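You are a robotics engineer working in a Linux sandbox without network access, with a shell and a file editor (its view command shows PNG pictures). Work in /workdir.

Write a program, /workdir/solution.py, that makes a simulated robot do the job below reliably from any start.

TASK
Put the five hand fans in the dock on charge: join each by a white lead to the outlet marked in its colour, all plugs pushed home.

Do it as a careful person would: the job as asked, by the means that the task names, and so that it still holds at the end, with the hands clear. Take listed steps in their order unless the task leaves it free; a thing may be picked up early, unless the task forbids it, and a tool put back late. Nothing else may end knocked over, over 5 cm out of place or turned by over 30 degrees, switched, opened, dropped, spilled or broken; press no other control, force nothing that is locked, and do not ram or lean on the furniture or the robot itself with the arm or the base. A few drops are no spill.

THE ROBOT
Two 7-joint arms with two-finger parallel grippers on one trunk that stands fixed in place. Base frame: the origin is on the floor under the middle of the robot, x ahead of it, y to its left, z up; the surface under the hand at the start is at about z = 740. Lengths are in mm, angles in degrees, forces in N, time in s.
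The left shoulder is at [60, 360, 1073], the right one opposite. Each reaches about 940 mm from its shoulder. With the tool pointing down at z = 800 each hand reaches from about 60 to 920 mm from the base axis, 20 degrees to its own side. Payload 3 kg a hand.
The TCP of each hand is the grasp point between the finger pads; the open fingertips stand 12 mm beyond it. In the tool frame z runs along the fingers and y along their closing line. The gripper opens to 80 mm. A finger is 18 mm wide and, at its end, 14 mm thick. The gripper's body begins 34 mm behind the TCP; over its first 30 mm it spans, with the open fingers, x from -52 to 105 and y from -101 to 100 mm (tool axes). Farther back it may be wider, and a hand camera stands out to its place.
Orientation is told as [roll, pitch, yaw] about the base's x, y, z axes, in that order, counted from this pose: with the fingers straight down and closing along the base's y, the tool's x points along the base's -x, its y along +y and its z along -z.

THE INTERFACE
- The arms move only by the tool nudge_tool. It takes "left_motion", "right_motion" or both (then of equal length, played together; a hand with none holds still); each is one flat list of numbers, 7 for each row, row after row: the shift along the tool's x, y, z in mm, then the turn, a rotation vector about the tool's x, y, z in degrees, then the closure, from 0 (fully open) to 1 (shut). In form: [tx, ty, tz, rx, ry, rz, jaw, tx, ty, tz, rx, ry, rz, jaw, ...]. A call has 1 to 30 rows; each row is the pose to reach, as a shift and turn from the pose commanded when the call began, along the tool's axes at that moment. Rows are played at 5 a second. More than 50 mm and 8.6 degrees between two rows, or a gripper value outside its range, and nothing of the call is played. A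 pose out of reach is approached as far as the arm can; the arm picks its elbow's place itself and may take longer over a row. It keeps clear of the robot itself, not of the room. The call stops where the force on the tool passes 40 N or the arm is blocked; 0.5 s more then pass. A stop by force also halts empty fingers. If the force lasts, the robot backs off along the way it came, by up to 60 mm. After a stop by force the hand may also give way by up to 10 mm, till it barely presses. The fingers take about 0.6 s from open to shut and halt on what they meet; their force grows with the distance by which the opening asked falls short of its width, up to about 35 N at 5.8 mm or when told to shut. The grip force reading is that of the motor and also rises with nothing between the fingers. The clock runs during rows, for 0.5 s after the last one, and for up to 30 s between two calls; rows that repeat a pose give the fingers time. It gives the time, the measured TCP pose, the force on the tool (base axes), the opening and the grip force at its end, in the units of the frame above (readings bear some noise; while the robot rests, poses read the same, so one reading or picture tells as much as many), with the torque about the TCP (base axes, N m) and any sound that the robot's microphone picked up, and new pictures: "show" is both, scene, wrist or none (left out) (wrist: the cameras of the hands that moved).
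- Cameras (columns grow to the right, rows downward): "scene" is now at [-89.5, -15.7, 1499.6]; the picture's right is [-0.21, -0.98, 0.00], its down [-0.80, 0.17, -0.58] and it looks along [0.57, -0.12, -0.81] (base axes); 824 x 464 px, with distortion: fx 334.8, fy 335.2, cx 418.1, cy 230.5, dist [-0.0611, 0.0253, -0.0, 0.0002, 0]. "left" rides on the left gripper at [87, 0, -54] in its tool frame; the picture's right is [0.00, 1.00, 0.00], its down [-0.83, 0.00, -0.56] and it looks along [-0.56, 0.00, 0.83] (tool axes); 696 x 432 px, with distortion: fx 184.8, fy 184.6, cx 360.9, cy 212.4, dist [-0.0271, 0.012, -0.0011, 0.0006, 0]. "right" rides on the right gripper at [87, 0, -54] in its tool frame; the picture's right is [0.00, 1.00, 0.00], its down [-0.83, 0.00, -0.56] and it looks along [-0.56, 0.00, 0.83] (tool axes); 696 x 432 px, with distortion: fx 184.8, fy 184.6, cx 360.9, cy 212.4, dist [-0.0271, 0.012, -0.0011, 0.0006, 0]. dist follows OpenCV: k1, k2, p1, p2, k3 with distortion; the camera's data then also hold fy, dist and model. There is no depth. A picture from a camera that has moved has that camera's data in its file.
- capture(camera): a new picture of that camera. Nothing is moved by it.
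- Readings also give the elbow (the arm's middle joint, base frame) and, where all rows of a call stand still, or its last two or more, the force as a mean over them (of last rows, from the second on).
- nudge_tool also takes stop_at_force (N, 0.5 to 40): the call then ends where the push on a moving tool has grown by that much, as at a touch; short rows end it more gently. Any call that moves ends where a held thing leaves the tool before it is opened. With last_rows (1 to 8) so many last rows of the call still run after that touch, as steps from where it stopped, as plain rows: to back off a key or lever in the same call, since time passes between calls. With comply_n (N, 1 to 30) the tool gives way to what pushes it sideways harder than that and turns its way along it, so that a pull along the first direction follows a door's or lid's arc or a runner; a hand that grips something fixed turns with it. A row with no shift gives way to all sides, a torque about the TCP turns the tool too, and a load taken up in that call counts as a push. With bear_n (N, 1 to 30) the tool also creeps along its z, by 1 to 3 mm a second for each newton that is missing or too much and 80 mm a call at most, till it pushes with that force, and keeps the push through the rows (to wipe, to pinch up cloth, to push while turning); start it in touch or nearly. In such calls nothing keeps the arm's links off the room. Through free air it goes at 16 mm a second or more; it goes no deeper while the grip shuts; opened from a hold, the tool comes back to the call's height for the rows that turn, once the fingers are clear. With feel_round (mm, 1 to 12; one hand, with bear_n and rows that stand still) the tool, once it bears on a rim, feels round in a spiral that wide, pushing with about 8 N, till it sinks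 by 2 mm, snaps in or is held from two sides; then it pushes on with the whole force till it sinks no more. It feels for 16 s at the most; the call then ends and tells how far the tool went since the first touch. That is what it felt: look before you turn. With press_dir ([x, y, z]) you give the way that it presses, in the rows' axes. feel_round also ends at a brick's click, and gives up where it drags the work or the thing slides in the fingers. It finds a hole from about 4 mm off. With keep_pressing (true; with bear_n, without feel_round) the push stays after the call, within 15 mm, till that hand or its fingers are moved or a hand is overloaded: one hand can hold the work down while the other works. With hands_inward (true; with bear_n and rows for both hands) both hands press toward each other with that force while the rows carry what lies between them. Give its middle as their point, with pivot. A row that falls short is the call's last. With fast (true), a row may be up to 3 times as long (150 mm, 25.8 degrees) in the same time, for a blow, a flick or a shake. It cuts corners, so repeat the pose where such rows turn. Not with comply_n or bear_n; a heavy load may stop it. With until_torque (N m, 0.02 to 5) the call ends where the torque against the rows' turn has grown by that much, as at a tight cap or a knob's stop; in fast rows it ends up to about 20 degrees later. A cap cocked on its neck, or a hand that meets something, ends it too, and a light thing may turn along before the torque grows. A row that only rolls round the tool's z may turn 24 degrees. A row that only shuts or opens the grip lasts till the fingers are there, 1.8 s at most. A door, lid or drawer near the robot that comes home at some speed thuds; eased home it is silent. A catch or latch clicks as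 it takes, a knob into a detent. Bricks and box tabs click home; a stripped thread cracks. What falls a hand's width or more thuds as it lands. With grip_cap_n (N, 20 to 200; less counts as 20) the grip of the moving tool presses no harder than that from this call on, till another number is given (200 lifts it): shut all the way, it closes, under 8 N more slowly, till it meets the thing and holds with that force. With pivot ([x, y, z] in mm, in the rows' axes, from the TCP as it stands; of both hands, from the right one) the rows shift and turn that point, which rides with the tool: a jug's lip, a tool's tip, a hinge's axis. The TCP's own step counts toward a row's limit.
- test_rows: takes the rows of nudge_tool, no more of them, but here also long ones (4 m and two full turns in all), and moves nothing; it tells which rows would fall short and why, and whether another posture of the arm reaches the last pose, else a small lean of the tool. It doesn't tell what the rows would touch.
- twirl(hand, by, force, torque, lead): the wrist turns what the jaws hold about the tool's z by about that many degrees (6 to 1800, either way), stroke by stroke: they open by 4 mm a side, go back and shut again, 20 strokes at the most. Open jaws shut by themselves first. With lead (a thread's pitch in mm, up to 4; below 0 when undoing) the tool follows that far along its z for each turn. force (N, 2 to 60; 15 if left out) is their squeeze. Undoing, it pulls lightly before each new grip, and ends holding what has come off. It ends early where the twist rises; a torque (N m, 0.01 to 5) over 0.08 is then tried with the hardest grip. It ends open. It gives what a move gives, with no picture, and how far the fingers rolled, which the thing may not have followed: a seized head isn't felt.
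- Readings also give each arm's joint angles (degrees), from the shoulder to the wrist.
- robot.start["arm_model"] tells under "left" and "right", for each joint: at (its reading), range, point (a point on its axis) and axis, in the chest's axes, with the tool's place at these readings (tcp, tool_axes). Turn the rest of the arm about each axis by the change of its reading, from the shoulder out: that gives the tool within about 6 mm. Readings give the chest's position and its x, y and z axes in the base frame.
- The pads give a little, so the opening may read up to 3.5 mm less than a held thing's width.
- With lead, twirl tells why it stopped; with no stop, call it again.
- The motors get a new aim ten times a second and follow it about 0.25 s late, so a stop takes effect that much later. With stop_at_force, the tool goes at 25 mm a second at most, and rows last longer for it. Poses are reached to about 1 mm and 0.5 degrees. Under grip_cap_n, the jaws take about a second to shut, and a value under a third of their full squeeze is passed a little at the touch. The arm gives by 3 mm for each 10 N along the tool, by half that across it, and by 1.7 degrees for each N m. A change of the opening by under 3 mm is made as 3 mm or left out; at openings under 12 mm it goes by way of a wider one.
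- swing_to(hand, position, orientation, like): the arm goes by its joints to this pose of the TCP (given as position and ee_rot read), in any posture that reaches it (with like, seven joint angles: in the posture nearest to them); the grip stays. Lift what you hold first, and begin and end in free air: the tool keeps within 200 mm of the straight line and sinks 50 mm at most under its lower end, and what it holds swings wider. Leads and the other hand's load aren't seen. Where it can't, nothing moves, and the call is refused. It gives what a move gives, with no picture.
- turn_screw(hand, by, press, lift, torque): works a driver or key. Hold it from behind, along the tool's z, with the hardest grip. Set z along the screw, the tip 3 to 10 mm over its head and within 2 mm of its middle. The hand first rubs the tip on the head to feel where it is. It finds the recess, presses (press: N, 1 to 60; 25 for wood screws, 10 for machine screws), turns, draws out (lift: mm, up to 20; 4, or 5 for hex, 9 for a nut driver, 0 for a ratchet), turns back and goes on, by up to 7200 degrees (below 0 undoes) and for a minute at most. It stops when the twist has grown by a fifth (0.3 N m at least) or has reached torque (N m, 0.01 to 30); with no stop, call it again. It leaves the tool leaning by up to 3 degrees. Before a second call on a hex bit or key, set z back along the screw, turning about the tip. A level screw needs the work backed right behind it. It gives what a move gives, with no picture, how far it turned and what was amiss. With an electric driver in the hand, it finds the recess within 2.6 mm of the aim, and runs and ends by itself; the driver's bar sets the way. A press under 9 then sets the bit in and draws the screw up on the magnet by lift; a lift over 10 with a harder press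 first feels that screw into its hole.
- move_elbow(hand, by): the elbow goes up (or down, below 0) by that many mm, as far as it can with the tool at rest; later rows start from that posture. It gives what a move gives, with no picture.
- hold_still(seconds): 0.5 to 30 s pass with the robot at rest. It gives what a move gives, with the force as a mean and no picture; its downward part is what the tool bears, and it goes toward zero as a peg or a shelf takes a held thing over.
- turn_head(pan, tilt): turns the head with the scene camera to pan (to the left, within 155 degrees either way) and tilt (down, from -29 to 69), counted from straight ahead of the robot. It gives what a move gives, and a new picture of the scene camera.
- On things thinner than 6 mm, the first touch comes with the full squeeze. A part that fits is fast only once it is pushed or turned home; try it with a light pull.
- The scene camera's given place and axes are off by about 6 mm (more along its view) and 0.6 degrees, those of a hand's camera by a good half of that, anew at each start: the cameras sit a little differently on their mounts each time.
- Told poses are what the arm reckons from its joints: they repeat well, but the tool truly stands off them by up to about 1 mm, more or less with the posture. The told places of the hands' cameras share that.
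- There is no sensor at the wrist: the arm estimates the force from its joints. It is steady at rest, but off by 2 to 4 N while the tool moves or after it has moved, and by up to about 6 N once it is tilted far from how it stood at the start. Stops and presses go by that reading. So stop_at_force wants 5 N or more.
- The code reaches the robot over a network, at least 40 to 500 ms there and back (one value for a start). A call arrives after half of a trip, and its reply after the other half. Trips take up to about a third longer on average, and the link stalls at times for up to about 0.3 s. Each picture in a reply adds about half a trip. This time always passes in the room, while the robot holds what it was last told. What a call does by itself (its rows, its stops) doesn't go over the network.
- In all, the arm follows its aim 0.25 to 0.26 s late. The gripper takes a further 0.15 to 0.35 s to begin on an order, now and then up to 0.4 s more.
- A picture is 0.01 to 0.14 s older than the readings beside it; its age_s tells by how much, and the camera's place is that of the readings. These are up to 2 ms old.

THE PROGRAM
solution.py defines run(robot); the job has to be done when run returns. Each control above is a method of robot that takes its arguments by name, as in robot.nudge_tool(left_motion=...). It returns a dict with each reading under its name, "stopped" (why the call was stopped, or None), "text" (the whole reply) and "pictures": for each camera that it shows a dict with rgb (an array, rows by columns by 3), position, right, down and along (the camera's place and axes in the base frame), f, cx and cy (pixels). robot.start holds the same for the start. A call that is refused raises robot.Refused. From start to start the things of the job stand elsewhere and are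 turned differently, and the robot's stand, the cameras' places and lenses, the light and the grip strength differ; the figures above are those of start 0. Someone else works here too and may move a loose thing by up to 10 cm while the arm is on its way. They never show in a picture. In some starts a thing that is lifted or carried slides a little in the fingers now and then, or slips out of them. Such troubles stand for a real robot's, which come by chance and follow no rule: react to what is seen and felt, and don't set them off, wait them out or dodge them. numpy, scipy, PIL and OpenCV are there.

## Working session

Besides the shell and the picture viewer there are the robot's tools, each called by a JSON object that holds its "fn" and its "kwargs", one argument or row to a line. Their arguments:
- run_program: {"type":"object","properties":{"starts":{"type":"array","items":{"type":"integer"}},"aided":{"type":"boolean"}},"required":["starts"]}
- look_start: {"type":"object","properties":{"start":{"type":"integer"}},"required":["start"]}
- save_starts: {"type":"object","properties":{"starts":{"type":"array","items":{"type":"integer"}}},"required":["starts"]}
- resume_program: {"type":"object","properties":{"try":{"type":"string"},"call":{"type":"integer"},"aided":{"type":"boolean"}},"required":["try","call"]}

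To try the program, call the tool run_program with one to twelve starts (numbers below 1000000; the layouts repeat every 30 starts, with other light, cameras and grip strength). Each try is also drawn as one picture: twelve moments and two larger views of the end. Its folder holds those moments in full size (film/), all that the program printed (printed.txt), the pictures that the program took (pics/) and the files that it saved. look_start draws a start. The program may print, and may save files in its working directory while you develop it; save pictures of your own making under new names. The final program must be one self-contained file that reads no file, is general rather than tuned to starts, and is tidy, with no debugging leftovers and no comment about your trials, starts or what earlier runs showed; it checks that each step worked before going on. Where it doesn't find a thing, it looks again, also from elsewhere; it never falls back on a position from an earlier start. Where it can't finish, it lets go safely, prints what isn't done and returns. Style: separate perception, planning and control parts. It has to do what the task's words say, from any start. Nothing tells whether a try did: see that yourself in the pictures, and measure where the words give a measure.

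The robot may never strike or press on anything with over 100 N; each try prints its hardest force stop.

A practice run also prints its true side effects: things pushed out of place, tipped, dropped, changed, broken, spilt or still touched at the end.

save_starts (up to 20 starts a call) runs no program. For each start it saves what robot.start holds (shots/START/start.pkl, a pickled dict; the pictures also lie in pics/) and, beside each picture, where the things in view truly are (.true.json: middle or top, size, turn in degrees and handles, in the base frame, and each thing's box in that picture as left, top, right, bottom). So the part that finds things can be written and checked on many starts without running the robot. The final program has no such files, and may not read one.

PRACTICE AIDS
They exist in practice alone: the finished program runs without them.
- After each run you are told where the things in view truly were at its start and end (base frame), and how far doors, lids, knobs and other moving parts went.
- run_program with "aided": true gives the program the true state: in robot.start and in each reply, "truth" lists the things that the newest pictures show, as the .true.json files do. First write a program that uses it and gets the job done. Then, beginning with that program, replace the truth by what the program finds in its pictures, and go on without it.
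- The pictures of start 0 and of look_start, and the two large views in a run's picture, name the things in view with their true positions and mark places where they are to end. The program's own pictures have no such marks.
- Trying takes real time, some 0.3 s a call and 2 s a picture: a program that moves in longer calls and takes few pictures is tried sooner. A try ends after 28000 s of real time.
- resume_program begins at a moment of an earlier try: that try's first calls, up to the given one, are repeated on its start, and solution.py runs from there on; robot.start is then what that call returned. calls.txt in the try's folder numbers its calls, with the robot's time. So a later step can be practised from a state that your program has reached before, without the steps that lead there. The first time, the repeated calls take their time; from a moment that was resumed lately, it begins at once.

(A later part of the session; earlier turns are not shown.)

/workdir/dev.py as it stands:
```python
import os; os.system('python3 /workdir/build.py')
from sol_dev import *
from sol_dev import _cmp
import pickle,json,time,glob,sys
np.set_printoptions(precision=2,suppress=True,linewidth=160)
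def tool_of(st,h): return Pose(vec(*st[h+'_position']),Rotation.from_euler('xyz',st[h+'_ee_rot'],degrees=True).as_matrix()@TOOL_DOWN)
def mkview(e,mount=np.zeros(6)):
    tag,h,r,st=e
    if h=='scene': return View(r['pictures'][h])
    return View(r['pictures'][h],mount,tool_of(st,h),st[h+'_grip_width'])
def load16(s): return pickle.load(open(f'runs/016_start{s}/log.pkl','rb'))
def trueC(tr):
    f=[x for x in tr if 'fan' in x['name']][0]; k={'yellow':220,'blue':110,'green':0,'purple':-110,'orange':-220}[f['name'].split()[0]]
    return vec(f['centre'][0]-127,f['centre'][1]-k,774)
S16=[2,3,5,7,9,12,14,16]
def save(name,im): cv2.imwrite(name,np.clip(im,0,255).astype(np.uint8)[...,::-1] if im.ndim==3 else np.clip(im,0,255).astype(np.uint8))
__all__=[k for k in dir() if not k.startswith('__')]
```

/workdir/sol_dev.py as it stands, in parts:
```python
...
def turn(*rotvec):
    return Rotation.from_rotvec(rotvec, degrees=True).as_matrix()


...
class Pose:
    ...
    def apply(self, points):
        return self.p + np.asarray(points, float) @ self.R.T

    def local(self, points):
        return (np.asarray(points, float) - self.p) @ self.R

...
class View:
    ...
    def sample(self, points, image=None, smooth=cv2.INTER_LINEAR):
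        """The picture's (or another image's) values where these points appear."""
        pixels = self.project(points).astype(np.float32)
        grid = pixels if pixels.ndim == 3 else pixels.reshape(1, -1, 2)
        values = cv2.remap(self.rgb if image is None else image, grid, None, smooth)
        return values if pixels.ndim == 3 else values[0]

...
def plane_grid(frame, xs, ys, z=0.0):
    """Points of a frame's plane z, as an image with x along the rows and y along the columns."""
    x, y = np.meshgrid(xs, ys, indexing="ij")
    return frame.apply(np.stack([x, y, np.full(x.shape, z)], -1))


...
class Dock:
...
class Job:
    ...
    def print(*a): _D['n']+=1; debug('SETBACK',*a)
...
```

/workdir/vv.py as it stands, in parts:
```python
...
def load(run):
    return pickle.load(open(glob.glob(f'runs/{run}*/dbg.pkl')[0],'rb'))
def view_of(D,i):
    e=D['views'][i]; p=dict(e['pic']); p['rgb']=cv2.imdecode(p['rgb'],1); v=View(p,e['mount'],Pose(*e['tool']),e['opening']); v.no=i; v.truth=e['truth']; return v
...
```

```bash
cd /workdir && sed -n 272,292p src/h_job.py && cat src/f_plan.py
```

```text
            raise Setback("the fingers met something above the table")
        if arm.shut() < 5:
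            raise Setback(f"the fingers missed the {plug.shape.name} plug")
        debug("grip", arm.width)  #DBG
        arm.taken_at, self.scrapes_in_a_row = arm.station, 0
        return seen

    def carry(self, arm, lead, plug, grasp, place, lift):
        """Take a plug from above and set it down, still in the fingers."""
        debug("carry", plug.shape.name, grasp.cost, grasp.station.p, grasp.station.angles, place.p, heading(-place.R[:, 0]))  #DBG
        seen = self.grip(arm, plug, grasp)
        end = arm.station.following(seen.pose, place)
        end = end.at_height(max(end.p[2] + place.p[2] - seen.pose.p[2], arm.dock.table + fingertip_depth(end.tilt)))
        plug.pose = place
        self.tried_places.append((place.p, 30.0))
        arm.go(*carrying_way(arm.station, end, plug.axis, lift, lead, arm.dock), step=22, rest=0)
        if arm.width < 5:
            raise Setback(f"the {plug.shape.name} plug slipped out of the fingers")
        self.touch_down(arm, end)
        arm.taken_at = None



# ============================================================================
# Planning
# ============================================================================

# A plug is taken with the hand leaning back over its cord, and put in with the hand leaning forward.
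GRASP_TILT = -48.0
INSERTION_TILT = {LARGE: 42.0, SMALL: 39.5}   # the lesser keeps the camera off the hub
GRASP_BACK = {LARGE: 6.0, SMALL: 7.0}      # how far behind the plug's middle the TCP goes
CLEAN = 7.0                                # a grasp that costs less has a good hold and takes no cord with it
TRAVEL_HEIGHT = 175.0                      # of the TCP over the table
TETHER_REACH = 278.0                       # how far from one plugged end the other may be laid down
LANDING_X = -130.0                         # where, in the dock's frame, a hanging plug is let down
RUN_IN = 22.0                              # a plug is drawn forward as it is laid down, which straightens its cord
STRAIGHT_LEAD = 385.0                      # between the plugs of a lead that is laid out
HANGING = 40.0                             # how far behind the TCP the cord hangs from a plug in the fingers
HANGING_HEIGHT = 446.0                     # at which a plug is held for its lead to hang clear of the table
DEEP_OVERLAP = 1200.0                      # the area, in mm², from which two leads' cords may be wound round each other


@dataclass
class Station:
    """A pose of the TCP. The yaw isn't wrapped, so it tells which way round the wrist goes."""
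    p: np.ndarray
    yaw: float = 0.0
    tilt: float = 0.0
    roll: float = 0.0

    @property
    def angles(self):
        return vec(self.yaw, self.tilt, self.roll)

    @property
    def pose(self):
        return Pose(self.p, tool_axes(*self.angles))

    def shifted(self, shift):
        return replace(self, p=self.p + shift)

    def at_height(self, z):
        return replace(self, p=vec(self.p[0], self.p[1], z))

    def toward(self, other, share):
        return Station(self.p + share * (other.p - self.p), *(self.angles + share * (other.angles - self.angles)))

    def following(self, before, after):
        """This station, moved over the table as a plug is from one pose to another."""
        swing = wrap(heading(after.R[:, 0]) - heading(before.R[:, 0]))
        return Station(after.p + turn(0, 0, swing) @ (self.p - before.p), self.yaw + swing, self.tilt).at_height(self.p[2])


def camera_station(place, yaw=0.0, tilt=CAMERA_DOWN_TILT):
    return Station(place - tool_axes(yaw, tilt) @ CAMERA_IN_TOOL, yaw, tilt)


def wrist_yaw(hand, yaw):
    """The equal yaw that lies in this wrist's range."""
    return SIDE[hand] * ((SIDE[hand] * yaw + 215) % 360 - 215)


def fingertip_depth(tilt):
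    """How far the fingers' lowest edge lies below the TCP."""
    return 12 * np.cos(np.radians(tilt)) + 9 * abs(np.sin(np.radians(tilt)))


@lru_cache
def hand_points(opening, shut_to=None):
    """Points on the underside of the hand, with the fingers' way from this opening to a narrower one."""
    inside = (opening if shut_to is None else shut_to + 3) / 2
    fingers = [(x, side * y, z) for side in (1, -1) for z, half, inner, outer in
               ((12, 9, 0, 14), (8, 9, 0, 14.5), (2, 9, 0, 15), (-4, 9, 0, 15), (-10, 10, 2, 21), (-16, 11, 4, 27),
                (-25, 12, 5, 31))
               for x in np.linspace(-half, half, 5) for y in np.linspace(inside + inner, opening / 2 + outer, 6)]
    body = [(x, y, z) for y in np.linspace(-106, 106, 28)
            for x, z in ((0, -32), (-23, -32), (23, -32), (-32, -42), (32, -42), (-34, -62), (34, -62))]
    block = [(x, y, z) for y in np.linspace(-27, 27, 9) for x, z in ((-42, -43), (-52, -43), (-52, -52), (-53, -65),
                                                                     (-54, -80), (-47, -110), (-47, -135))]
    camera = [(x, y, z) for y in (-18, 0, 18) for x, z in ((55, -52), (74, -50), (91, -44), (110, -66))]
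    return np.array(fingers + body + block + camera, float)


def obstacles(dock, holes):
    """Boxes, in the dock's frame, round the dock and the plugs that stand in these holes."""
    return DOCK_BOXES + [(p - (9, 12, 0), p + (9, 12, 48)) for p in map(dock.frame.local, holes)]


def clings(cord, plug):
    """Whether a cord runs over or against this plug's body, and so might ride along between the fingers."""
    x, y, _ = Pose(plug.pose.p, turn(0, 0, heading(plug.axis))).local(cord).T
    return plug.pitch < 3 and ((abs(x - 1) < plug.shape.body[0] / 2) & (abs(y) < plug.shape.body[1] / 2 + 3)).any()


class Relief:
    """Heights over the table of all that is in the hand's way when it goes for one plug, or for a cord."""

    def __init__(self, survey, leads, plug=None, with_own_cord=True):
        self.survey, self.table = survey, survey.dock.table
        self.heights = np.where(survey.white > 0.6, 2 * CORD_RADIUS, -np.inf).astype(np.float32)
        self.without([plug] if plug else [])
        self.pinned = bool(plug) and any(clings(lead.cord, plug) for lead in leads if lead.cord is not None)
        for lead in sorted(leads, key=lambda lead: plug not in lead.plugs):
            if lead.cord is not None and plug not in lead.plugs:
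                self._stroke(lead.cord, 2, 2 * CORD_RADIUS)
            elif lead.cord is not None and not with_own_cord:
                near, far = np.array_split(lead.cord if plug is lead.small else lead.cord[::-1], 2)
                self._stroke(near, 11, -np.inf)
                self._stroke(far, 4, 2 * CORD_RADIUS)
        for other in survey.plugs:
            if other is not plug:
                self._stroke(other.spine(7)[1:-1], other.shape.body[1] - 3, 2 * other.pose.p[2] - other.lowest
                             - self.table + 1)
        x, y = np.meshgrid(survey.XS, survey.YS, indexing="ij")
        for low, high in survey.boxes:
            inside = (x > low[0] - 2) & (x < high[0] + 2) & (y > low[1] - 2) & (y < high[1] + 2)
            self.heights[inside] = np.maximum(self.heights[inside], high[2] + HUB_HEIGHT + 1.5)

    def _stroke(self, points, width, height):
        mask = np.zeros(self.heights.shape, np.uint8)
        line = np.column_stack(self.survey.cell(np.array(points))[::-1]).astype(np.int32)
        cv2.polylines(mask, [line], False, 1, int(round(width / Survey.CELL)))
        self.heights[mask > 0] = height

    def without(self, plugs, cord=None):
        """Count these plugs, and this cord, as taken away."""
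        for plug in plugs:
            self._stroke([plug.tail - 6 * plug.axis, plug.pose.p + 17 * plug.axis], plug.shape.body[1] + 9, -np.inf)
        if cord is not None:
            self._stroke(cord, 11, -np.inf)
        return self

    def blockage(self, points):
        """Per set of points: (how many touch cords alone, how deep the deepest lies in something taller)."""
        heights = self.heights[self.survey.cell(points)]
        depth = heights - (points[..., 2] - self.table)
        tall = heights > 2 * CORD_RADIUS
        return ((depth > 0) & ~tall).sum(-1), np.where(tall, np.maximum(depth, 0), 0).max(-1)


def clear_of(relief, station, margin=15.0):
    """This station, raised if need be till the hand has room over what stands on the table."""
    depth = relief.blockage(station.shifted(-margin * UP).pose.apply(hand_points(30.0)))[1]
    return station.shifted(depth * UP)


@dataclass
class Grasp:
    station: Station
    opening: float
    cost: float = 0.0
    slack: float = 0.0      # for a grasp on a cord, how much of it lies between the fingers and the plug


@dataclass
class Layout:
    """How a lead is taken by one plug and laid out straight, and the poses of its plugs after that."""
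    plug: Plug
    grasp: Grasp
    way: list
    small: Pose
    large: Pose


def leaning_station(hand, plug, table, askew=0.0):
    """Where the hand takes a plug so that it can put it in. The fingers straighten a plug that lies askew."""
    yaw = heading(plug.axis) + 180 + askew
    place = plug.pose.p + GRASP_BACK[plug.shape] * direction(yaw)
    return Station(vec(place[0], place[1], table + fingertip_depth(GRASP_TILT)), wrist_yaw(hand, yaw), GRASP_TILT)


def leaning_grasp(hand, plug, relief):
    """The leaning grasp, if the plug lies flat on bare table and the hand has room; else None."""
    width = plug.shape.body[1]
    bed = lying(plug.shape, plug.pose.p, heading(plug.axis), relief.table - 3).apply(
        [(x, side * (width / 2 + y), 0) for x in range(-16, 23, 3) for y in (2, 4, 6) for side in (1, -1)])
    flat = plug.roll <= 15 and abs(plug.pitch) <= 6 and plug.lowest <= relief.table + 2.5
    if not flat or relief.pinned or relief.blockage(bed)[0] > 2:
        return None
    for askew, gap in ((0, 5), (0, 3), (8, 5), (-8, 5)):
        station = leaning_station(hand, plug, relief.table, askew)
        cords, depth = relief.blockage(station.pose.apply(hand_points(width + 2 * gap, width)))
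        if cords < 3 and depth == 0 and -130 < SIDE[hand] * station.yaw < 125:
            return Grasp(station, width + 2 * gap)
    return None


def faces_tip(station, plug):
    """Whether the camera is on the side of the plug's tip, as in the leaning grasp."""
    return direction(station.yaw) @ plug.axis < 0


def upright_grasps(hand, plug, relief, leans=(0, -15, 15)):
    """Grasps from above that have room, best first. Those that touch no cord cost less than CLEAN."""
    grasps, width = [], plug.shape.body[2 if plug.on_edge else 1]
    for along, rise, flip, lean, gap in itertools.product((0, -5, 5, -10, 10), (1.2, 4.3), (180, 0), leans, (5, 3)):
        place = plug.pose.p + along * plug.axis
        height = max(relief.table, place[2] - plug.shape.body[2] / 2 - 2) + rise + fingertip_depth(lean)
        station = Station(vec(place[0], place[1], height), wrist_yaw(hand, heading(plug.axis) + flip), lean)
        cords, depth = relief.blockage(station.pose.apply(hand_points(width + 2 * gap, width)))
        if depth == 0:
            cost = min(cords, 12) + 0.1 * cords + 0.15 * abs(along) + 2.5 * (rise - 1.2) + 0.08 * abs(lean)
            grasps.append(Grasp(station, width + 2 * gap, cost + 0.5 * (5 - gap) + CLEAN * relief.pinned))
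    return sorted(grasps, key=lambda grasp: grasp.cost + CLEAN / 2 * (not faces_tip(grasp.station, plug)))


def cord_grasps(hand, cord, evidence, relief):
    """Grasps from above on a cord, given from its plug on, that have room and take nothing else; best first."""
    grasps, dock = [], relief.survey.dock
    local = dock.frame.local(cord)
    for k in range(1, len(cord) - 2):
        way, height = unit(cord[k + 2] - cord[k - 1]), cord[k, 2] - relief.table
        if evidence[max(k - 2, 0):k + 3].mean() < 0.55 or abs(way[2]) > 0.9 or local[k, 0] < dock.edge + 14:
            continue
        for swing, overlap, opening in itertools.product((0, -25, 25, 180, 155, 205), (9, 4.5, 0.5), (22, 13)):
            tips = max(height - overlap, 0.0) if height > 7 else 0.0
            station = Station(vec(*cord[k, :2], relief.table + tips + fingertip_depth(0)),
                              wrist_yaw(hand, heading(way) + swing))
            cords, depth = relief.blockage(station.pose.apply(hand_points(opening, 8.0)))
            if depth == 0 and cords < 3:
                cost = (0.1 * k * CORD_STEP + 0.1 * abs(wrap(2 * swing)) + 0.02 * abs(station.yaw) + 2 * cords
                        + 0.7 * (9 - overlap) + 3 * (opening < 20) * (1 + (height > 7)) + 4 * (local[k, 0] > 10))
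                grasps.append(Grasp(station, opening, cost, (k + 1) * CORD_STEP))
    return sorted(grasps, key=lambda grasp: grasp.cost)


def hauling_way(hand, grasp, plug, way, place, relief, tether):
    """Stations by which a plug is lifted on its cord, which runs this way in the fingers, and laid down at a place.

    None if the cord's other end would be pulled."""
    start, axis, hang = grasp.station, place.R[:, 0], grasp.slack + plug.shape.length
    yaw = start.yaw + np.clip(wrap(heading(-axis) - heading(way)), -70, 70)
    yaw = yaw if wrist_yaw(hand, yaw) == yaw else start.yaw
    tip = vec(*(place.p + axis * plug.shape.length / 2)[:2], relief.table + fingertip_depth(0))
    below = np.vstack([np.linspace(a, b, 30) for a, b in ((plug.pose.p, start.p), (start.p, tip))])
    rise = hang if tether is None else min(hang, 130.0)
    height = rise + max(relief.blockage(np.column_stack([below[:, :2], np.full(60, relief.table)]))[1], 0)
    laying = [Station(tip - back * axis + up * UP, yaw) for back, up in
              ((18, height), (18, 0.8 * rise), (0.65 * hang, 0.45 * rise), (0.95 * hang, 5.0))]
    for k, station in enumerate(laying):
        depth = relief.blockage(station.pose.apply(hand_points(grasp.opening + 8)))[1]
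        laying[k] = station.shifted((depth + 8) * (depth > 0) * UP)
    stations = [start.at_height(max(laying[0].p[2], start.p[2] + 20))] + laying
    if tether is None or all(np.linalg.norm(s.p - tether - 35 * UP) < CORD_LENGTH - 45 - grasp.slack for s in stations):
        return stations
    return None


def leaning_over(start, goal, table):
    """Stations by which the fingers, on both sides of a plug, go from an upright grasp to the leaning one."""
    stations = [start.toward(replace(goal, yaw=start.yaw), share) for share in np.linspace(0, 1, 8)[1:]]
    return [station.at_height(table + fingertip_depth(station.tilt) + 2.0) for station in stations]


def scrapes(hand, plug, relief):
    """Strokes of a fingertip's edge that draw a flat plug out to where it can be grasped, best first.

    Each is (station, shift)."""
    width, top, options = plug.shape.body[1], 2 * plug.pose.p[2] - plug.lowest, []
    track = [(x, y, 0) for x in np.linspace(-0.4, 0.45, 10) * plug.shape.length for y in np.linspace(0, 1, 10)]
    for yaw, length in itertools.product(heading(plug.axis) + vec(90, -90), (14, 22, 30)):
        shift = -length * direction(yaw)
< truncated lines 283-324 >
...or back in (130, 0))
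    strain = np.maximum(wrist - 630, 0) + np.maximum(300 - wrist, 0) + np.maximum(275 - upright, 0)
    return (4 * np.minimum(cords, 10) + 0.5 * cords + 100 * (depth > 0) + 5 * depth + 0.5 * strain + 0.03 * abs(yaw)
            + 0.2 * max(SIDE[hand] * yaw - 75, 0))


def remoteness(spots, hole, avoid):
    """The cost of spots that are far from a hole, if one is given, or within some (point, radius) to be avoided."""
    cost = sum(20.0 * (np.linalg.norm(spots - point, axis=1) < radius) for point, radius in avoid)
    return cost if hole is None else cost + 0.4 * np.maximum(abs(spots - hole)[:, 1] - 250, 0)


def resting_places(hand, plug, lead, relief, span, hole, avoid, reach=TETHER_REACH):
    """(cost, pose), best first, in which a plug could be laid on bare table with room for the hand to lean over.

    hole, if any, is the next that its lead goes into. A cord that is pushed back, kinked or turned far would spring
    or twist."""
    dock, shape, tether = relief.survey.dock, plug.shape, lead.socket
    anchor = tether if lead.cord is None else lead.cord[len(lead.cord) // 2]
    anchor = plug.tail - 150 * plug.axis if anchor is None else anchor
    spots = table_spots(hand, relief, span)
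    if tether is not None:
        spots = spots[np.linalg.norm(spots - tether, axis=1) < reach]
    distance = np.linalg.norm(spots - plug.pose.p, axis=1)
    penalty = 0.1 * distance + 0.3 * np.maximum(distance - 150, 0) + remoteness(spots, hole, avoid)
    if tether is None:
        penalty += 0.25 * np.maximum(np.linalg.norm(plug.pose.p - anchor) - np.linalg.norm(spots - anchor, axis=1), 0)
        penalty += 30 * plug.on_edge * (distance < 60)
    elif plug.on_edge:      # an arch of cord that leans to one side twists it; drawn taut to the other side, it doesn't
        wanted = -np.copysign(25, bearing(dock, tether, plug.pose.p))
        penalty += 3 * abs(bearing(dock, tether, spots) - wanted) + reach - np.linalg.norm(spots - tether, axis=1)
    else:
        penalty += 0.6 * np.maximum(abs(bearing(dock, tether, spots)) - 20, 0)
    options = []
    for yaw in SIDE[hand] * np.arange(-105, 106, 15):
        trailing = anchor - spots - 25 * direction(yaw)
        kink = abs(wrap(np.degrees(np.arctan2(trailing[:, 1], trailing[:, 0])) - yaw))
        swing = abs(wrap(yaw + 180 - heading(plug.axis)))
        cost = (penalty + crowding(hand, shape, relief, spots, yaw) + 0.3 * np.maximum(kink - 25, 0)
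                + 0.08 * swing + 0.5 * max(swing - 50, 0) * (not plug.on_edge))
        options += [(cost[i], lying(shape, spots[i], yaw + 180, relief.table)) for i in np.argsort(cost)[:2]]
    return sorted(options, key=lambda option: option[0])


def straight_places(hand, relief, hole, avoid):
    """Poses (small plug, large plug), best first, in which a lead could lie straight on the table."""
    dock, options = relief.survey.dock, []
    spots = table_spots(hand, relief, (dock.edge + 48, -40))
    for yaw in dock.yaw + vec(90, -90, 75, -75, 60, -60):
        ends = spots + STRAIGHT_LEAD * direction(yaw)
        strip = plane_grid(Pose(0.5 * UP, turn(0, 0, yaw)), np.arange(30, STRAIGHT_LEAD + 70, 5), (-14, 0, 14))
        crossed, bumped = relief.blockage(spots[:, None] + strip.reshape(-1, 3))
        cords, depth = relief.blockage(ends[:, None] + Station(13 * UP, yaw).pose.apply(hand_points(40.0)))
        cost = (crowding(hand, SMALL, relief, spots, yaw) + remoteness(spots, hole, avoid) + 6 * bumped + 3 * depth
                + 0.5 * np.minimum(cords, 20) + 0.4 * crossed + 0.02 * abs(spots - hole)[:, 1]
                + 0.05 * abs(dock.frame.local(spots)[:, 0] - LANDING_X - 20) + 0.1 * (90 - abs(yaw)))
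        usable = ((abs(ends[:, 1]) < 500) & (abs(dock.frame.local(ends)[:, 1]) < 470) & (SIDE[hand] * ends[:, 1] > -250)
                  & (bumped < 15) & (depth < 15))
        options += [(cost[i], lying(SMALL, spots[i], yaw + 180, relief.table), lying(LARGE, ends[i], yaw, relief.table))
                    for i in np.argsort(cost) if usable[i]][:12:3]
    return [option[1:] for option in sorted(options, key=lambda option: option[0])[:10]]


def spreading_way(hand, start, plug, stages, place, far_place, crosswise, relief):
    """Stations by which a plug, gripped from above, is lifted by stages (point, height) till its lead hangs free, and
    is then drawn down to a place so that the other plug comes to lie at far_place.

    Held crosswise, it gives that one a quarter turn."""
    run = place.R[:, 0]
    if crosswise:
        place = Pose(place.p, turn(0, 0, -90 * np.sign(run[1])) @ place.R)
    end = start.following(plug.pose, place)
    end = replace(end, yaw=wrist_yaw(hand, end.yaw))
    depth = relief.blockage(end.pose.apply(hand_points(40.0)))[1]

    def above(point, height, station=end):
        trailing = min(height / 250, 1) * HANGING * turn(0, 0, station.yaw - start.yaw) @ plug.axis
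        return replace(station, p=vec(*point[:2], relief.table + height) + trailing * (1, 1, 0))
    top, tip = HANGING_HEIGHT, far_place.p - 50 * run
    return [*[above(*stage, start) for stage in stages], *[above(tip, top)] * 8, above(tip, top - 45),
            above(tip + 80 * run, top - 85), above(tip + 210 * run, top - 190), end.shifted(45 * UP - 20 * run),
            end.shifted((depth + 6) * UP)]


def outline(lead):
    """The convex patch of table that a lead takes up. A cord that wasn't followed is taken to lie in a U."""
    points = lead.cord if lead.cord is not None else np.vstack(
        [plug.pose.apply(box_corners((-205, -20, 0), (-25, 20, 0))) for plug in lead.plugs])
    return cv2.convexHull(points[:, :2].astype(np.float32))


def entangled_with(lead, leads):
    """The loose lead, if any, that lies so deep in this one that it might hang on it when it is lifted."""
    coiled = [one for one in leads if one.socket is None
              and (len(one.plugs) < 2 or apart(*one.plugs) < 0.7 * STRAIGHT_LEAD)]
    overlaps = {other: cv2.intersectConvexConvex(outline(lead), outline(other))[0]
                for other in coiled if other is not lead and lead in coiled}
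    debug("  overlaps", [round(a) for a in overlaps.values()]) if any(overlaps.values()) else 0  #DBG
    return max((other for other in overlaps if overlaps[other] > DEEP_OVERLAP), key=overlaps.get, default=None)


def unfolding_ways(hand, start, plug, beside, relief):
    """Ways, best first, to open the U of a lead: its plug, gripped from above, is swung round the U's bend, over
    the plug that lies beside it. Each is (the plug's place, stations)."""
    dock, bend = relief.survey.dock, plug.tail - 165 * plug.axis
    sense, ways = np.sign(np.cross(plug.axis, beside.pose.p - plug.pose.p)[2]), []
    for radius, swing in itertools.product((160, 135, 110, 85), (160, 145, 130, 115)):
        yaw = heading(plug.axis) + sense * swing
        place = lying(plug.shape, bend + radius * direction(yaw), yaw, relief.table)
        end = start.following(plug.pose, place)
        on_table = abs(place.p[1]) < 545 and dock.frame.local(place.p)[0] > dock.edge + 25
        in_range = -215 < SIDE[hand] * end.yaw < 170
        if on_table and in_range and relief.blockage(end.pose.apply(hand_points(30.0)))[1] == 0:
            ways.append((place, [start.toward(end, share).shifted(height * UP) for share, height in
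                                 ((0, 40), (0.2, 100), (0.5, 145), (0.8, 100), (1, 30), (1, 3))]))
    return ways


def insertion_station(hole, held, dock, height, tilt=None):
    """The station at which the held plug (given in tool axes) stands upright with its tip this high over a hole."""
    if tilt is None:
        tilt = 90 - np.degrees(np.arctan2(held.axis[2], held.axis[0]))
    tip = held.pose.p + held.axis * held.shape.length / 2
    return Station(hole + height * UP - tool_axes(dock.yaw, tilt) @ tip, dock.yaw, tilt)


def leaning_mouth(hole, held, dock, lean):
    """The station at which the held plug's tip meets a hole, with the plug leaning this far toward the robot.

    Where the hand can't lean so far it is drawn back instead, and the plug turns in the fingers."""
    beyond = max(lean - (3 if held.shape is SMALL else 6), 0)
    station = insertion_station(hole, held, dock, 0, INSERTION_TILT[held.shape] + lean - beyond)
    return station.shifted(-0.42 * beyond * dock.frame.R[:, 0])


def next_trial(misses):
    """Where a plug that has missed its hole at these places is most likely to find it, and with what lean.

    Places are (x, y), in the dock's axes, from where the hole was expected. A plug that has turned in the fingers
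    is off along x."""
    x, y = np.meshgrid(np.arange(-8, 10, 0.25), np.arange(-4, 4.1, 0.25), indexing="ij")
    chance = ((1 + ((x - 0.5) / 3.0) ** 2) * (1 + (y / 1.5) ** 2)) ** -2.0
    for missed_x, missed_y in misses:
        chance *= 1 - 0.95 * np.exp(-((x - missed_x) / 1.25) ** 4 - ((y - missed_y) / 1.05) ** 4)
    best = np.argmax(ndimage.gaussian_filter(chance, (2.5, 2.0)))
    return x.flat[best], y.flat[best], np.interp(x.flat[best], (-6, -2, 1.5, 3), (-11, 0, 0, 3))


def landing_place(relief, socket):
    """A bare place in front of a socket on which the other plug of its lead can be let down."""
    dock = relief.survey.dock
    row = dock.frame.local(socket)[1]
    wanted = row + 0.3 * np.clip(row, -FAN_PITCH, FAN_PITCH) * (abs(row) < 1.5 * FAN_PITCH)
    ys = wanted + np.arange(-60, 61, 10)
    spots = plane_grid(dock.frame, [LANDING_X], ys, -HUB_HEIGHT)[0]
    bed = plane_grid(Pose(0.5 * UP, dock.frame.R), np.arange(-20, 70, 3), np.arange(-35, 36, 3)).reshape(-1, 3)
    cords, depth = relief.blockage(spots[:, None] + bed)
    return spots[np.argmin(0.3 * abs(ys - wanted) + np.minimum(cords, 40) + 3 * depth)]


def lifting_foot(dock, lead):
    """The place over which a lead is lifted off the table."""
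    x, y, z = dock.frame.local(lead.middle)
    return dock.frame.apply((np.clip(x, LANDING_X, -50), y, z))


def dangling_way(start, over, foot, landing):
    """Stations from a leaning grasp to over a hole, by which the lead is lifted over foot till it hangs free, which
    parts it from other leads and undoes its coils, and is let down with its other plug on the landing place."""
    def above(place, height):
        return replace(start, p=vec(*place[:2], landing[2] + height) - HANGING * direction(start.yaw))
    top = HANGING_HEIGHT
    lifted, down = above(foot, 250), above(landing, top - 70)
    return [start.toward(lifted, 0.35).at_height(landing[2] + 125), lifted, above(foot, top), *[above(landing, top)] * 6,
            down, down.toward(over, 0.4).at_height(landing[2] + 285), down.toward(over, 0.8).at_height(landing[2] + 205)]


def over_lane(dock, socket, lane, height, span):
    """The point over a lane, this high over the table, that is span away from the plug that stands in a socket."""
    x, row, z = dock.frame.local(socket)
    aside, rise = np.clip(lane - row, -130, 130), height - HUB_HEIGHT - z - 33
    return dock.frame.apply((x - np.sqrt(span ** 2 - aside ** 2 - rise ** 2), row + aside, height - HUB_HEIGHT))


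def drawing_out(dock, lead, station):
    """Stations that draw a lifted plug toward the table's front till its plugged cord is nearly taut, first low and
    then higher. That takes the cord out from beside and under the fan's loop. The plug's tail faces the fan."""
    row = dock.frame.local(lead.socket)[1]
    lane = row + np.clip(lead.lane - row, -50, 50)
    return [replace(station, p=over_lane(dock, lead.socket, lane, height, span))
            for height, span in ((48, 315), (150, 310))]


def arching_ways(start, over, lead, dock):
    """Ways from a leaning grasp to over a hole, by which a cord that is plugged into a fan at its other end is
    lifted clear of the fan's loop; best first."""
    ways, lifted = [], start.shifted(28 * UP)
    for tilt in (-25, 0, start.tilt):
        low, high = drawing_out(dock, lead, replace(start, yaw=dock.yaw, tilt=tilt))
        top = replace(high.toward(over, 0.45), p=over_lane(dock, lead.socket, dock.frame.local(high.p)[1], 265, 266))
        ways.append([lifted, low, high, top, over.at_height(lead.socket[2] + 175)])
    return ways + [[lifted, *ways[0][2:]], [lifted, *ways[0][3:]]]


def carrying_height(grasp, end, axis, relief):
    """How far a plug is lifted so that it and the hand clear all that lies on their way."""
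    hull = np.vstack([hand_points(grasp.opening), box_corners((-33, -9, 0), (33, 9, 14))])
    behind = end.shifted(-RUN_IN * axis)
    swept = [a.toward(b, share).pose.apply(hull) for a, b in ((grasp.station, behind), (behind, end))
             for share in np.linspace(0, 1, 16)]
    return relief.blockage(np.vstack(swept))[1] + 22


def carrying_way(start, end, axis, lift, lead, dock):
    """Stations by which a plug is taken to where it lies along this axis, with its cord lifted over things."""
    last = [end.shifted(lift * UP), end.shifted(10 * UP)]
    if lead.socket is None:
        extra = np.clip(0.5 * np.linalg.norm(end.p - start.p) - lift, 0, 50)
        return [start.shifted((lift + extra) * UP),
                end.shifted((lift + extra) * UP - (RUN_IN + 0.4 * extra) * axis)] + last
    facing = replace(end, yaw=end.yaw + wrap(dock.yaw - heading(-axis)))
    across = replace(end, p=over_lane(dock, lead.socket, dock.frame.local(end.p)[1], 150, 290))
    return [start.shifted(lift * UP), *drawing_out(dock, lead, facing), across] + last


def low_way(start, over):
    return [start.shifted(100 * UP + 26 * unit(over.p - start.p))]


def transfer_ways(start, over, lead, dock, landing):
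    """The ways by which a plug of this lead can go from a leaning grasp to over its hole, best first."""
    if lead.socket is not None:
        return arching_ways(start, over, lead, dock) + [low_way(start, over)]
    foot = lifting_foot(dock, lead)
    return [dangling_way(start, over, landing + share * (foot - landing), landing) for share in (1, 0.5, 0)] + [
        low_way(start, over)]


def next_fan(fans, dock):
    """Middle fans first, and none whose large plug would stand where the camera must go for a later one."""
    def blocks(fan):
        outlet = ROW[dock.outlet_of_fan[fan]] * OUTLET_PITCH
        return any(abs(outlet - ROW[other] * FAN_PITCH) < 30 for other in fans if other != fan)
    return min(fans, key=lambda fan: (blocks(fan), abs(ROW[fan]), fan))


def lead_for(fan, fans, leads, dock):
    """Of the leads that fall to this fan's side when all are shared out along the row, the one farthest in front."""
    places = dock.frame.local([lead.middle for lead in leads])
    doubts = [(lead.doubt + 150 * (len(lead.plugs) < 2)) ** 2 for lead in leads]
    cost = (places[:, 1] - FAN_PITCH * ROW[fans, None]) ** 2 + doubts
    cost[fans.index(fan)] -= 1e7
    shares = [j for i, j in zip(*linear_sum_assignment(cost)) if np.sign(ROW[fans[i]]) == np.sign(ROW[fan])]
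    return leads[min(shares, key=lambda j: dock.frame.local([plug.pose.p for plug in leads[j].plugs])[:, 0].mean())]
```

```bash
cd /workdir && cat vv.py && sed -n 283,324p src/f_plan.py && python3 vv.py 059_start123 3 1 - 0 3 4 5 && cat runs/059_start123/log.txt | cut -c1-170 | head -40
```

```text
# vv.py run cols scale crop ids... : montage of logged views
from dev import *
def load(run):
    return pickle.load(open(glob.glob(f'runs/{run}*/dbg.pkl')[0],'rb'))
def view_of(D,i):
    e=D['views'][i]; p=dict(e['pic']); p['rgb']=cv2.imdecode(p['rgb'],1); v=View(p,e['mount'],Pose(*e['tool']),e['opening']); v.no=i; v.truth=e['truth']; return v
def survey_of(D,k):
    e=D['surveys'][k]; d=e['dock']; return Survey([view_of(D,i) for i in e['views']],Dock(Pose(d[0],d[1]),d[2],d[3],d[4]))
if __name__=='__main__':
    D=load(sys.argv[1]); cols=int(sys.argv[2]); sc=float(sys.argv[3]); crop=sys.argv[4]; ims=[]
    for i in map(int,sys.argv[5:]):
        v=view_of(D,i); x0,y0,x1,y1=(0,0,696,390) if crop=='-' else map(int,crop.split(','))
        im=cv2.resize(v.rgb[y0:y1,x0:x1],None,fx=sc,fy=sc,interpolation=cv2.INTER_CUBIC if sc>1 else cv2.INTER_AREA).clip(0,255).astype(np.uint8)
        for tag,no,name,p,R,s in D['plugs']:
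            if no==i:
                sh=LARGE if name=='large' else SMALL; P,_,_=silhouette(v,sh,Pose(p,R))
                for q in v.project(Pose(p,R).apply(P)): cv2.circle(im,np.rint((q-[x0,y0]+.5)*sc-.5).astype(int).tolist(),int(sc>2),(255,0,0),-1)
        cv2.putText(im,str(i),(3,16),0,.6,(255,0,0),2); ims.append(im)
    ims+=[ims[0]*0]*(-len(ims)%cols); save('v/m.png',np.vstack([np.hstack(ims[i:i+cols]) for i in range(0,len(ims),cols)]))
    local = dock.frame.local(points) - dock.frame.local(socket)
    return np.degrees(np.arctan2(local[..., 1], -local[..., 0]))


def table_spots(hand, relief, span):
    """Points of the table, in this range of x in the dock's frame, that have been seen and that a hand can work at."""
    survey = relief.survey
    spots = plane_grid(survey.dock.frame, np.arange(*span, 10.0), np.arange(-450, 451, 15.0), -HUB_HEIGHT).reshape(-1, 3)
    return spots[survey.known[survey.cell(spots)] & (SIDE[hand] * spots[:, 1] > -270)]


def crowding(hand, shape, relief, spots, yaw):
    """The cost of a plug's lying at each spot with its tail toward yaw, where the hand needs room to lean over it."""
    model = Plug(shape, lying(shape, (0, 0), yaw + 180, 0))
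    bed = plane_grid(Pose(0.5 * UP, model.pose.R), np.arange(-30, 30, 3.5), np.arange(-30, 31, 3.5)).reshape(-1, 3)
    hull = hand_points(shape.body[1] + 12) * (1, 1.02, 1)
    points = np.vstack([bed, leaning_station(hand, model, 0).shifted(-3 * model.axis).pose.apply(hull),
                        Station(13 * UP, yaw).pose.apply(hull)])
    cords, depth = relief.blockage(spots[:, None] + points[points[:, 2] < 90])
    wrist, upright = (np.linalg.norm((spots - back * model.axis - SHOULDER * (1, SIDE[hand], 1))[:, :2], axis=1)
                      for back in (130, 0))
    strain = np.maximum(wrist - 630, 0) + np.maximum(300 - wrist, 0) + np.maximum(275 - upright, 0)
    return (4 * np.minimum(cords, 10) + 0.5 * cords + 100 * (depth > 0) + 5 * depth + 0.5 * strain + 0.03 * abs(yaw)
            + 0.2 * max(SIDE[hand] * yaw - 75, 0))


def remoteness(spots, hole, avoid):
    """The cost of spots that are far from a hole, if one is given, or within some (point, radius) to be avoided."""
    cost = sum(20.0 * (np.linalg.norm(spots - point, axis=1) < radius) for point, radius in avoid)
    return cost if hole is None else cost + 0.4 * np.maximum(abs(spots - hole)[:, 1] - 250, 0)


def resting_places(hand, plug, lead, relief, span, hole, avoid, reach=TETHER_REACH):
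    """(cost, pose), best first, in which a plug could be laid on bare table with room for the hand to lean over.

    hole, if any, is the next that its lead goes into. A cord that is pushed back, kinked or turned far would spring
    or twist."""
    dock, shape, tether = relief.survey.dock, plug.shape, lead.socket
    anchor = tether if lead.cord is None else lead.cord[len(lead.cord) // 2]
    anchor = plug.tail - 150 * plug.axis if anchor is None else anchor
    spots = table_spots(hand, relief, span)
    if tether is not None:
[0] snap 0 
[0] pushed 0 [727.7  39.7 805.6] [ 2.5 -1.3 -2.3] [('small', [738.0, 40.0, 798.0], 2), ('green', [747.0, 40.0, 770.0], 0), ('green', [747.0, 40.0, 770.0], 0)]
[186] snap 1 
[186] up1.5 1 [727.9  39.  807.2] [ 2.8 -2.6 -2.4] [('small', [738.0, 39.0, 800.0], 2), ('green', [747.0, 39.0, 771.0], 1), ('green', [747.0, 39.0, 771.0], 1)]
[187] snap 2 
[187] up3 2 [727.8  39.2 809.2] [ 3.1 -2.6 -3. ] [('small', [738.0, 39.0, 802.0], 2), ('green', [746.0, 39.0, 773.0], 2), ('green', [746.0, 39.0, 773.0], 2)]
[189] snap 3 
[189] up5 3 [727.9  39.2 810.9] [ 2.7 -2.1 -2.8] [('small', [738.0, 39.0, 804.0], 2), ('green', [746.0, 39.0, 774.0], 3), ('green', [746.0, 39.0, 774.0], 2)]
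[191] snap 4 
[191] aside 4 [725.8  39.4 812. ] [ 1.6 -2.4 -1.3] [('small', [736.0, 40.0, 804.0], 2), ('green', [746.0, 39.0, 769.0], 0), ('green', [746.0, 39.0, 769.0], 0)]
[194] snap 5 
[194] second 5 [725.8  39.6 805.3] [ 1.3 -2.8 -1.7] [('small', [736.0, 40.0, 798.0], 1), ('green', [746.0, 40.0, 769.0], 0), ('green', [746.0, 40.0, 769.0], 0)]
[198] snap 6 
[198] up 6 [725.6  38.8 830.5] [ 1.6 -2.5 -1.3] [('small', [736.0, 39.0, 823.0], 1), ('green', [747.0, 39.0, 769.0], 0)]
```

View /workdir/v/m.png

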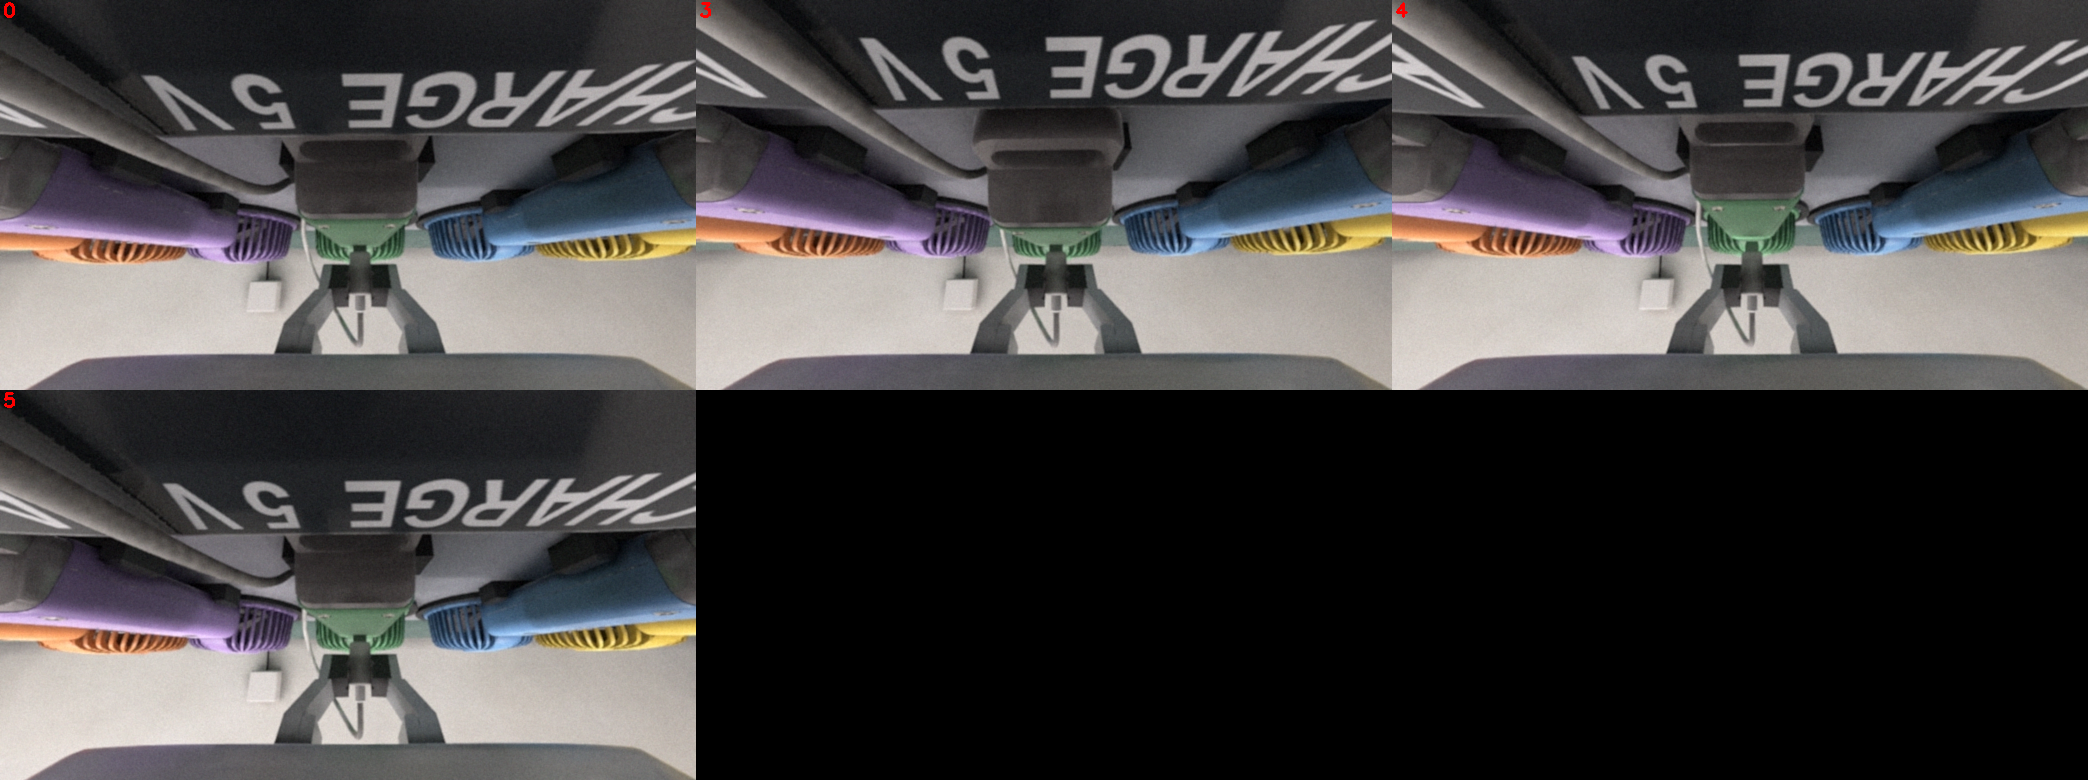

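```bash
cd /workdir && grep -n -E "FAN|aim|push|Trying|sweep|held change|hole" runs/058_start123/log.txt | cut -c1-150 | head -60; cat src/c_dock.py | sed -n '/def find_middle/,/^def /p'
```

```text
5:[75] FAN 2 -168.0
20:[176] held change [ 0.1 -0.1 -0. ] [ 0.   0.1 -0.5] 12.4
21:[176] hole 1.25
22:[179] aim (0.5, 0.0, 0)
23:[184] push [ 0.1  0.3 -1. ] [ 2.5 -1.3 -2.3] False 12.4
24:[185] aim (-1.25, 0.0, 0)
25:[190] push [-0.9 -0.5  1.5] [ 1.2 -2.3 -0.7] False 12.4
26:[192] sweep [0. 1. 0.]
28:[195] aim (-1.25, 0.0, 0)
29:[200] push [ 0.  -0.4  5.6] [ 1.9 -2.3 -1.2] False 12.4
30:[202] sweep [-0. -1. -0.]
32:[205] aim (-1.25, 0.0, 0)
33:[209] push [-0.1 -0.6  6.1] [ 2.  -2.3 -0.9] False 12.4
34:[212] sweep [-1.  0. -0.]
36:[214] aim (-1.25, 0.0, 0)
37:[219] push [ 0.9 -0.2  6. ] [ 1.  -1.4 -0.5] False 12.4
38:[220] aim (2.25, 0.0, 2)
39:[224] push [-0.4  0.   6. ] [ 0.  -3.8 -0.4] False 12.4
40:[225] aim (-2.0, 0.0, 0)
41:[229] push [0.6 0.7 6.2] [ 1.4 -2.4  1.6] False 12.4
42:[230] aim (1.0, -1.25, 0)
43:[234] push [ 0.5 -1.1  5.8] [ 0.9 -3.  -0.1] False 12.4
44:[235] aim (3.5, 0.0, 3)
45:[239] push [0.2 0.2 6.1] [ 1.4 -3.1  0.1] False 12.4
46:[240] aim (-2.25, -0.5, -1)
47:[244] push [-0.3  0.1  6. ] [ 0.5 -3.3  0.7] False 12.4
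48:[246] aim (-0.25, -1.5, 0)
49:[250] push [ 0.1 -1.   4.1] [ 1.5 -2.7 -0.1] False 12.4
50:[251] aim (0.75, 1.75, 0)
51:[255] push [0.8 0.1 5.3] [ 2.  -1.2  1. ] False 12.2
52:[256] aim (1.0, -1.0, 0)
53:[261] push [ 0.5 -0.4 -2.8] [ 1.6 -1.4 -1. ] False 12.4
54:[265] push [ 0.6  0.2 -4.4] [ 1.4 -3.7  2.5] False 12.4
56:[270] push [ 0.7  1.2 -5.5] [-3.8 -7.8 24.7] False 12.2
58:[276] push [ 0.4  1.  -5.6] [ 1.8 -2.9  2.3] False 12.4
60:[280] push [ 0.4 -0.2 -6.5] [-2.2 -5.3 19.5] False 12.2
62:[285] push [ 0.2 -1.1 -6.7] [ 1.8 -2.3  3.8] False 12.4
64:[290] push [ 0.5 -0.2 -7. ] [-6.2 -8.5 23.9] False 12.2
66:[295] push [ 2.8  0.7 -6.5] [ 0.8 -2.   2.1] False 12.4
68:[300] push [-0.2  1.1 -6.2] [-2.5 -6.6 22.4] False 12.2
70:[306] push [ 0.6 -0.6 -4.8] [ 3.4 -2.2  2.9] False 12.4
72:[310] push [-0.4  1.1 -3.3] [ 0.6 -3.6  3.6] False 12.4
74:[310] SETBACK Trying again: the small plug didn't go into its hole.
88:[393] SETBACK Trying again: the fingers didn't shut cleanly on the small plug.
138:[559] SETBACK Trying again: the fingers didn't shut cleanly on the small plug.
146:[610] SETBACK Trying again: the fingers didn't shut cleanly on the small plug.
171:[807] SETBACK Trying again: the fingers didn't shut cleanly on the small plug.
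185:[876] SETBACK Trying again: the fingers didn't shut cleanly on the small plug.
200:[957] held change [ 0.3  0.4 -0. ] [-0.  0.  0.] 12.4
201:[957] hole 0.75
202:[960] aim (0.5, 0.0, 0)
203:[966] push [-0.4  0.8 -3.8] [ 2.6 -2.2  0.1] False 12.4
204:[969] push [-0.7  2.  -4.5] [-2.4 -6.9 25. ] False 12.4
206:[975] push [-0.  -0.1 -4.1] [ 3.2 -2.2  1.5] False 12.4
208:[980] push [ 0.5 -1.2 -6.4] [-3.1 -6.2 22.3] False 12.4
210:[985] push [ 0.8  0.6 -6.4] [ 1.1 -2.   0.9] False 12.4
212:[990] push [-0.2  0.9 -8.2] [-3.5 -4.9 18.6] False 12.4
214:[996] push [-0.7  1.2 -9. ] [-1.4 -4.3 18.3] False 12.4
216:[1003] push [-0.7  0.9 -8.9] [-1.5 -4.1 19.5] False 12.4
218:[1010] push [ -1.6  -1.  -21.1] [ 2.2 -0.8  0.6] False 12.4
def find_middle(view, frame, xs, half_width):
    """The y, in this frame, about which the picture of a strip of its plane is most nearly its own mirror image."""
    step, reach = 0.25, 12
    n = int(half_width / step)
    patch = view.sample(plane_grid(frame, np.arange(*xs, 0.5), np.arange(-n - reach, n + reach + 1) * step))
    misfit = []
    for k in range(2 * reach + 1):
        slope = np.gradient(cv2.GaussianBlur(patch[:, k:k + 2 * n + 1], (0, 0), 1.5), axis=1)
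        misfit.append((slope * slope[:, ::-1]).sum())
    return (np.argmin(misfit) - reach) * step


def calibrate(views, rough):
```

```bash
cd /workdir && cat > t1.py <<'E'
from vv import *
D0=load('058_start123'); d=D0['surveys'][0]['dock']
for s in D0['surveys']:
    if D0['views'][s['views'][-1]]['hand']==load('059_start123')['views'][0]['hand']: d=s['dock']; break
dock=Dock(Pose(d[0],d[1]),d[2],d[3],d[4]); D=load('059_start123')
ims=[]
for i in range(7):
    v=view_of(D,i); print(i,dock.frame.local(v.camera.p).round(1))
    up=Pose(dock.frame.apply((58,0,0)),dock.frame.R@turn(0,-90,0))
    im=v.sample(plane_grid(up,np.arange(24,-20,-.1),np.arange(15,-15,-.1))).clip(0,255).astype(np.uint8)
    for z in range(-15,25,5): cv2.putText(im,str(z),(0,int((24-z)*10)+4),0,.4,(255,0,0))
    ims.append(im)
save('v/m.png',np.hstack(ims))
E
python3 t1.py
```

```text
0 [-0.3  2.7 19.2]
1 [-0.2  1.7 21.3]
2 [-0.7  2.  23. ]
3 [-0.4  2.  24.5]
4 [-2.5  2.3 24.9]
5 [-2.3  2.7 19.1]
6 [-2.4  2.  44.2]
```

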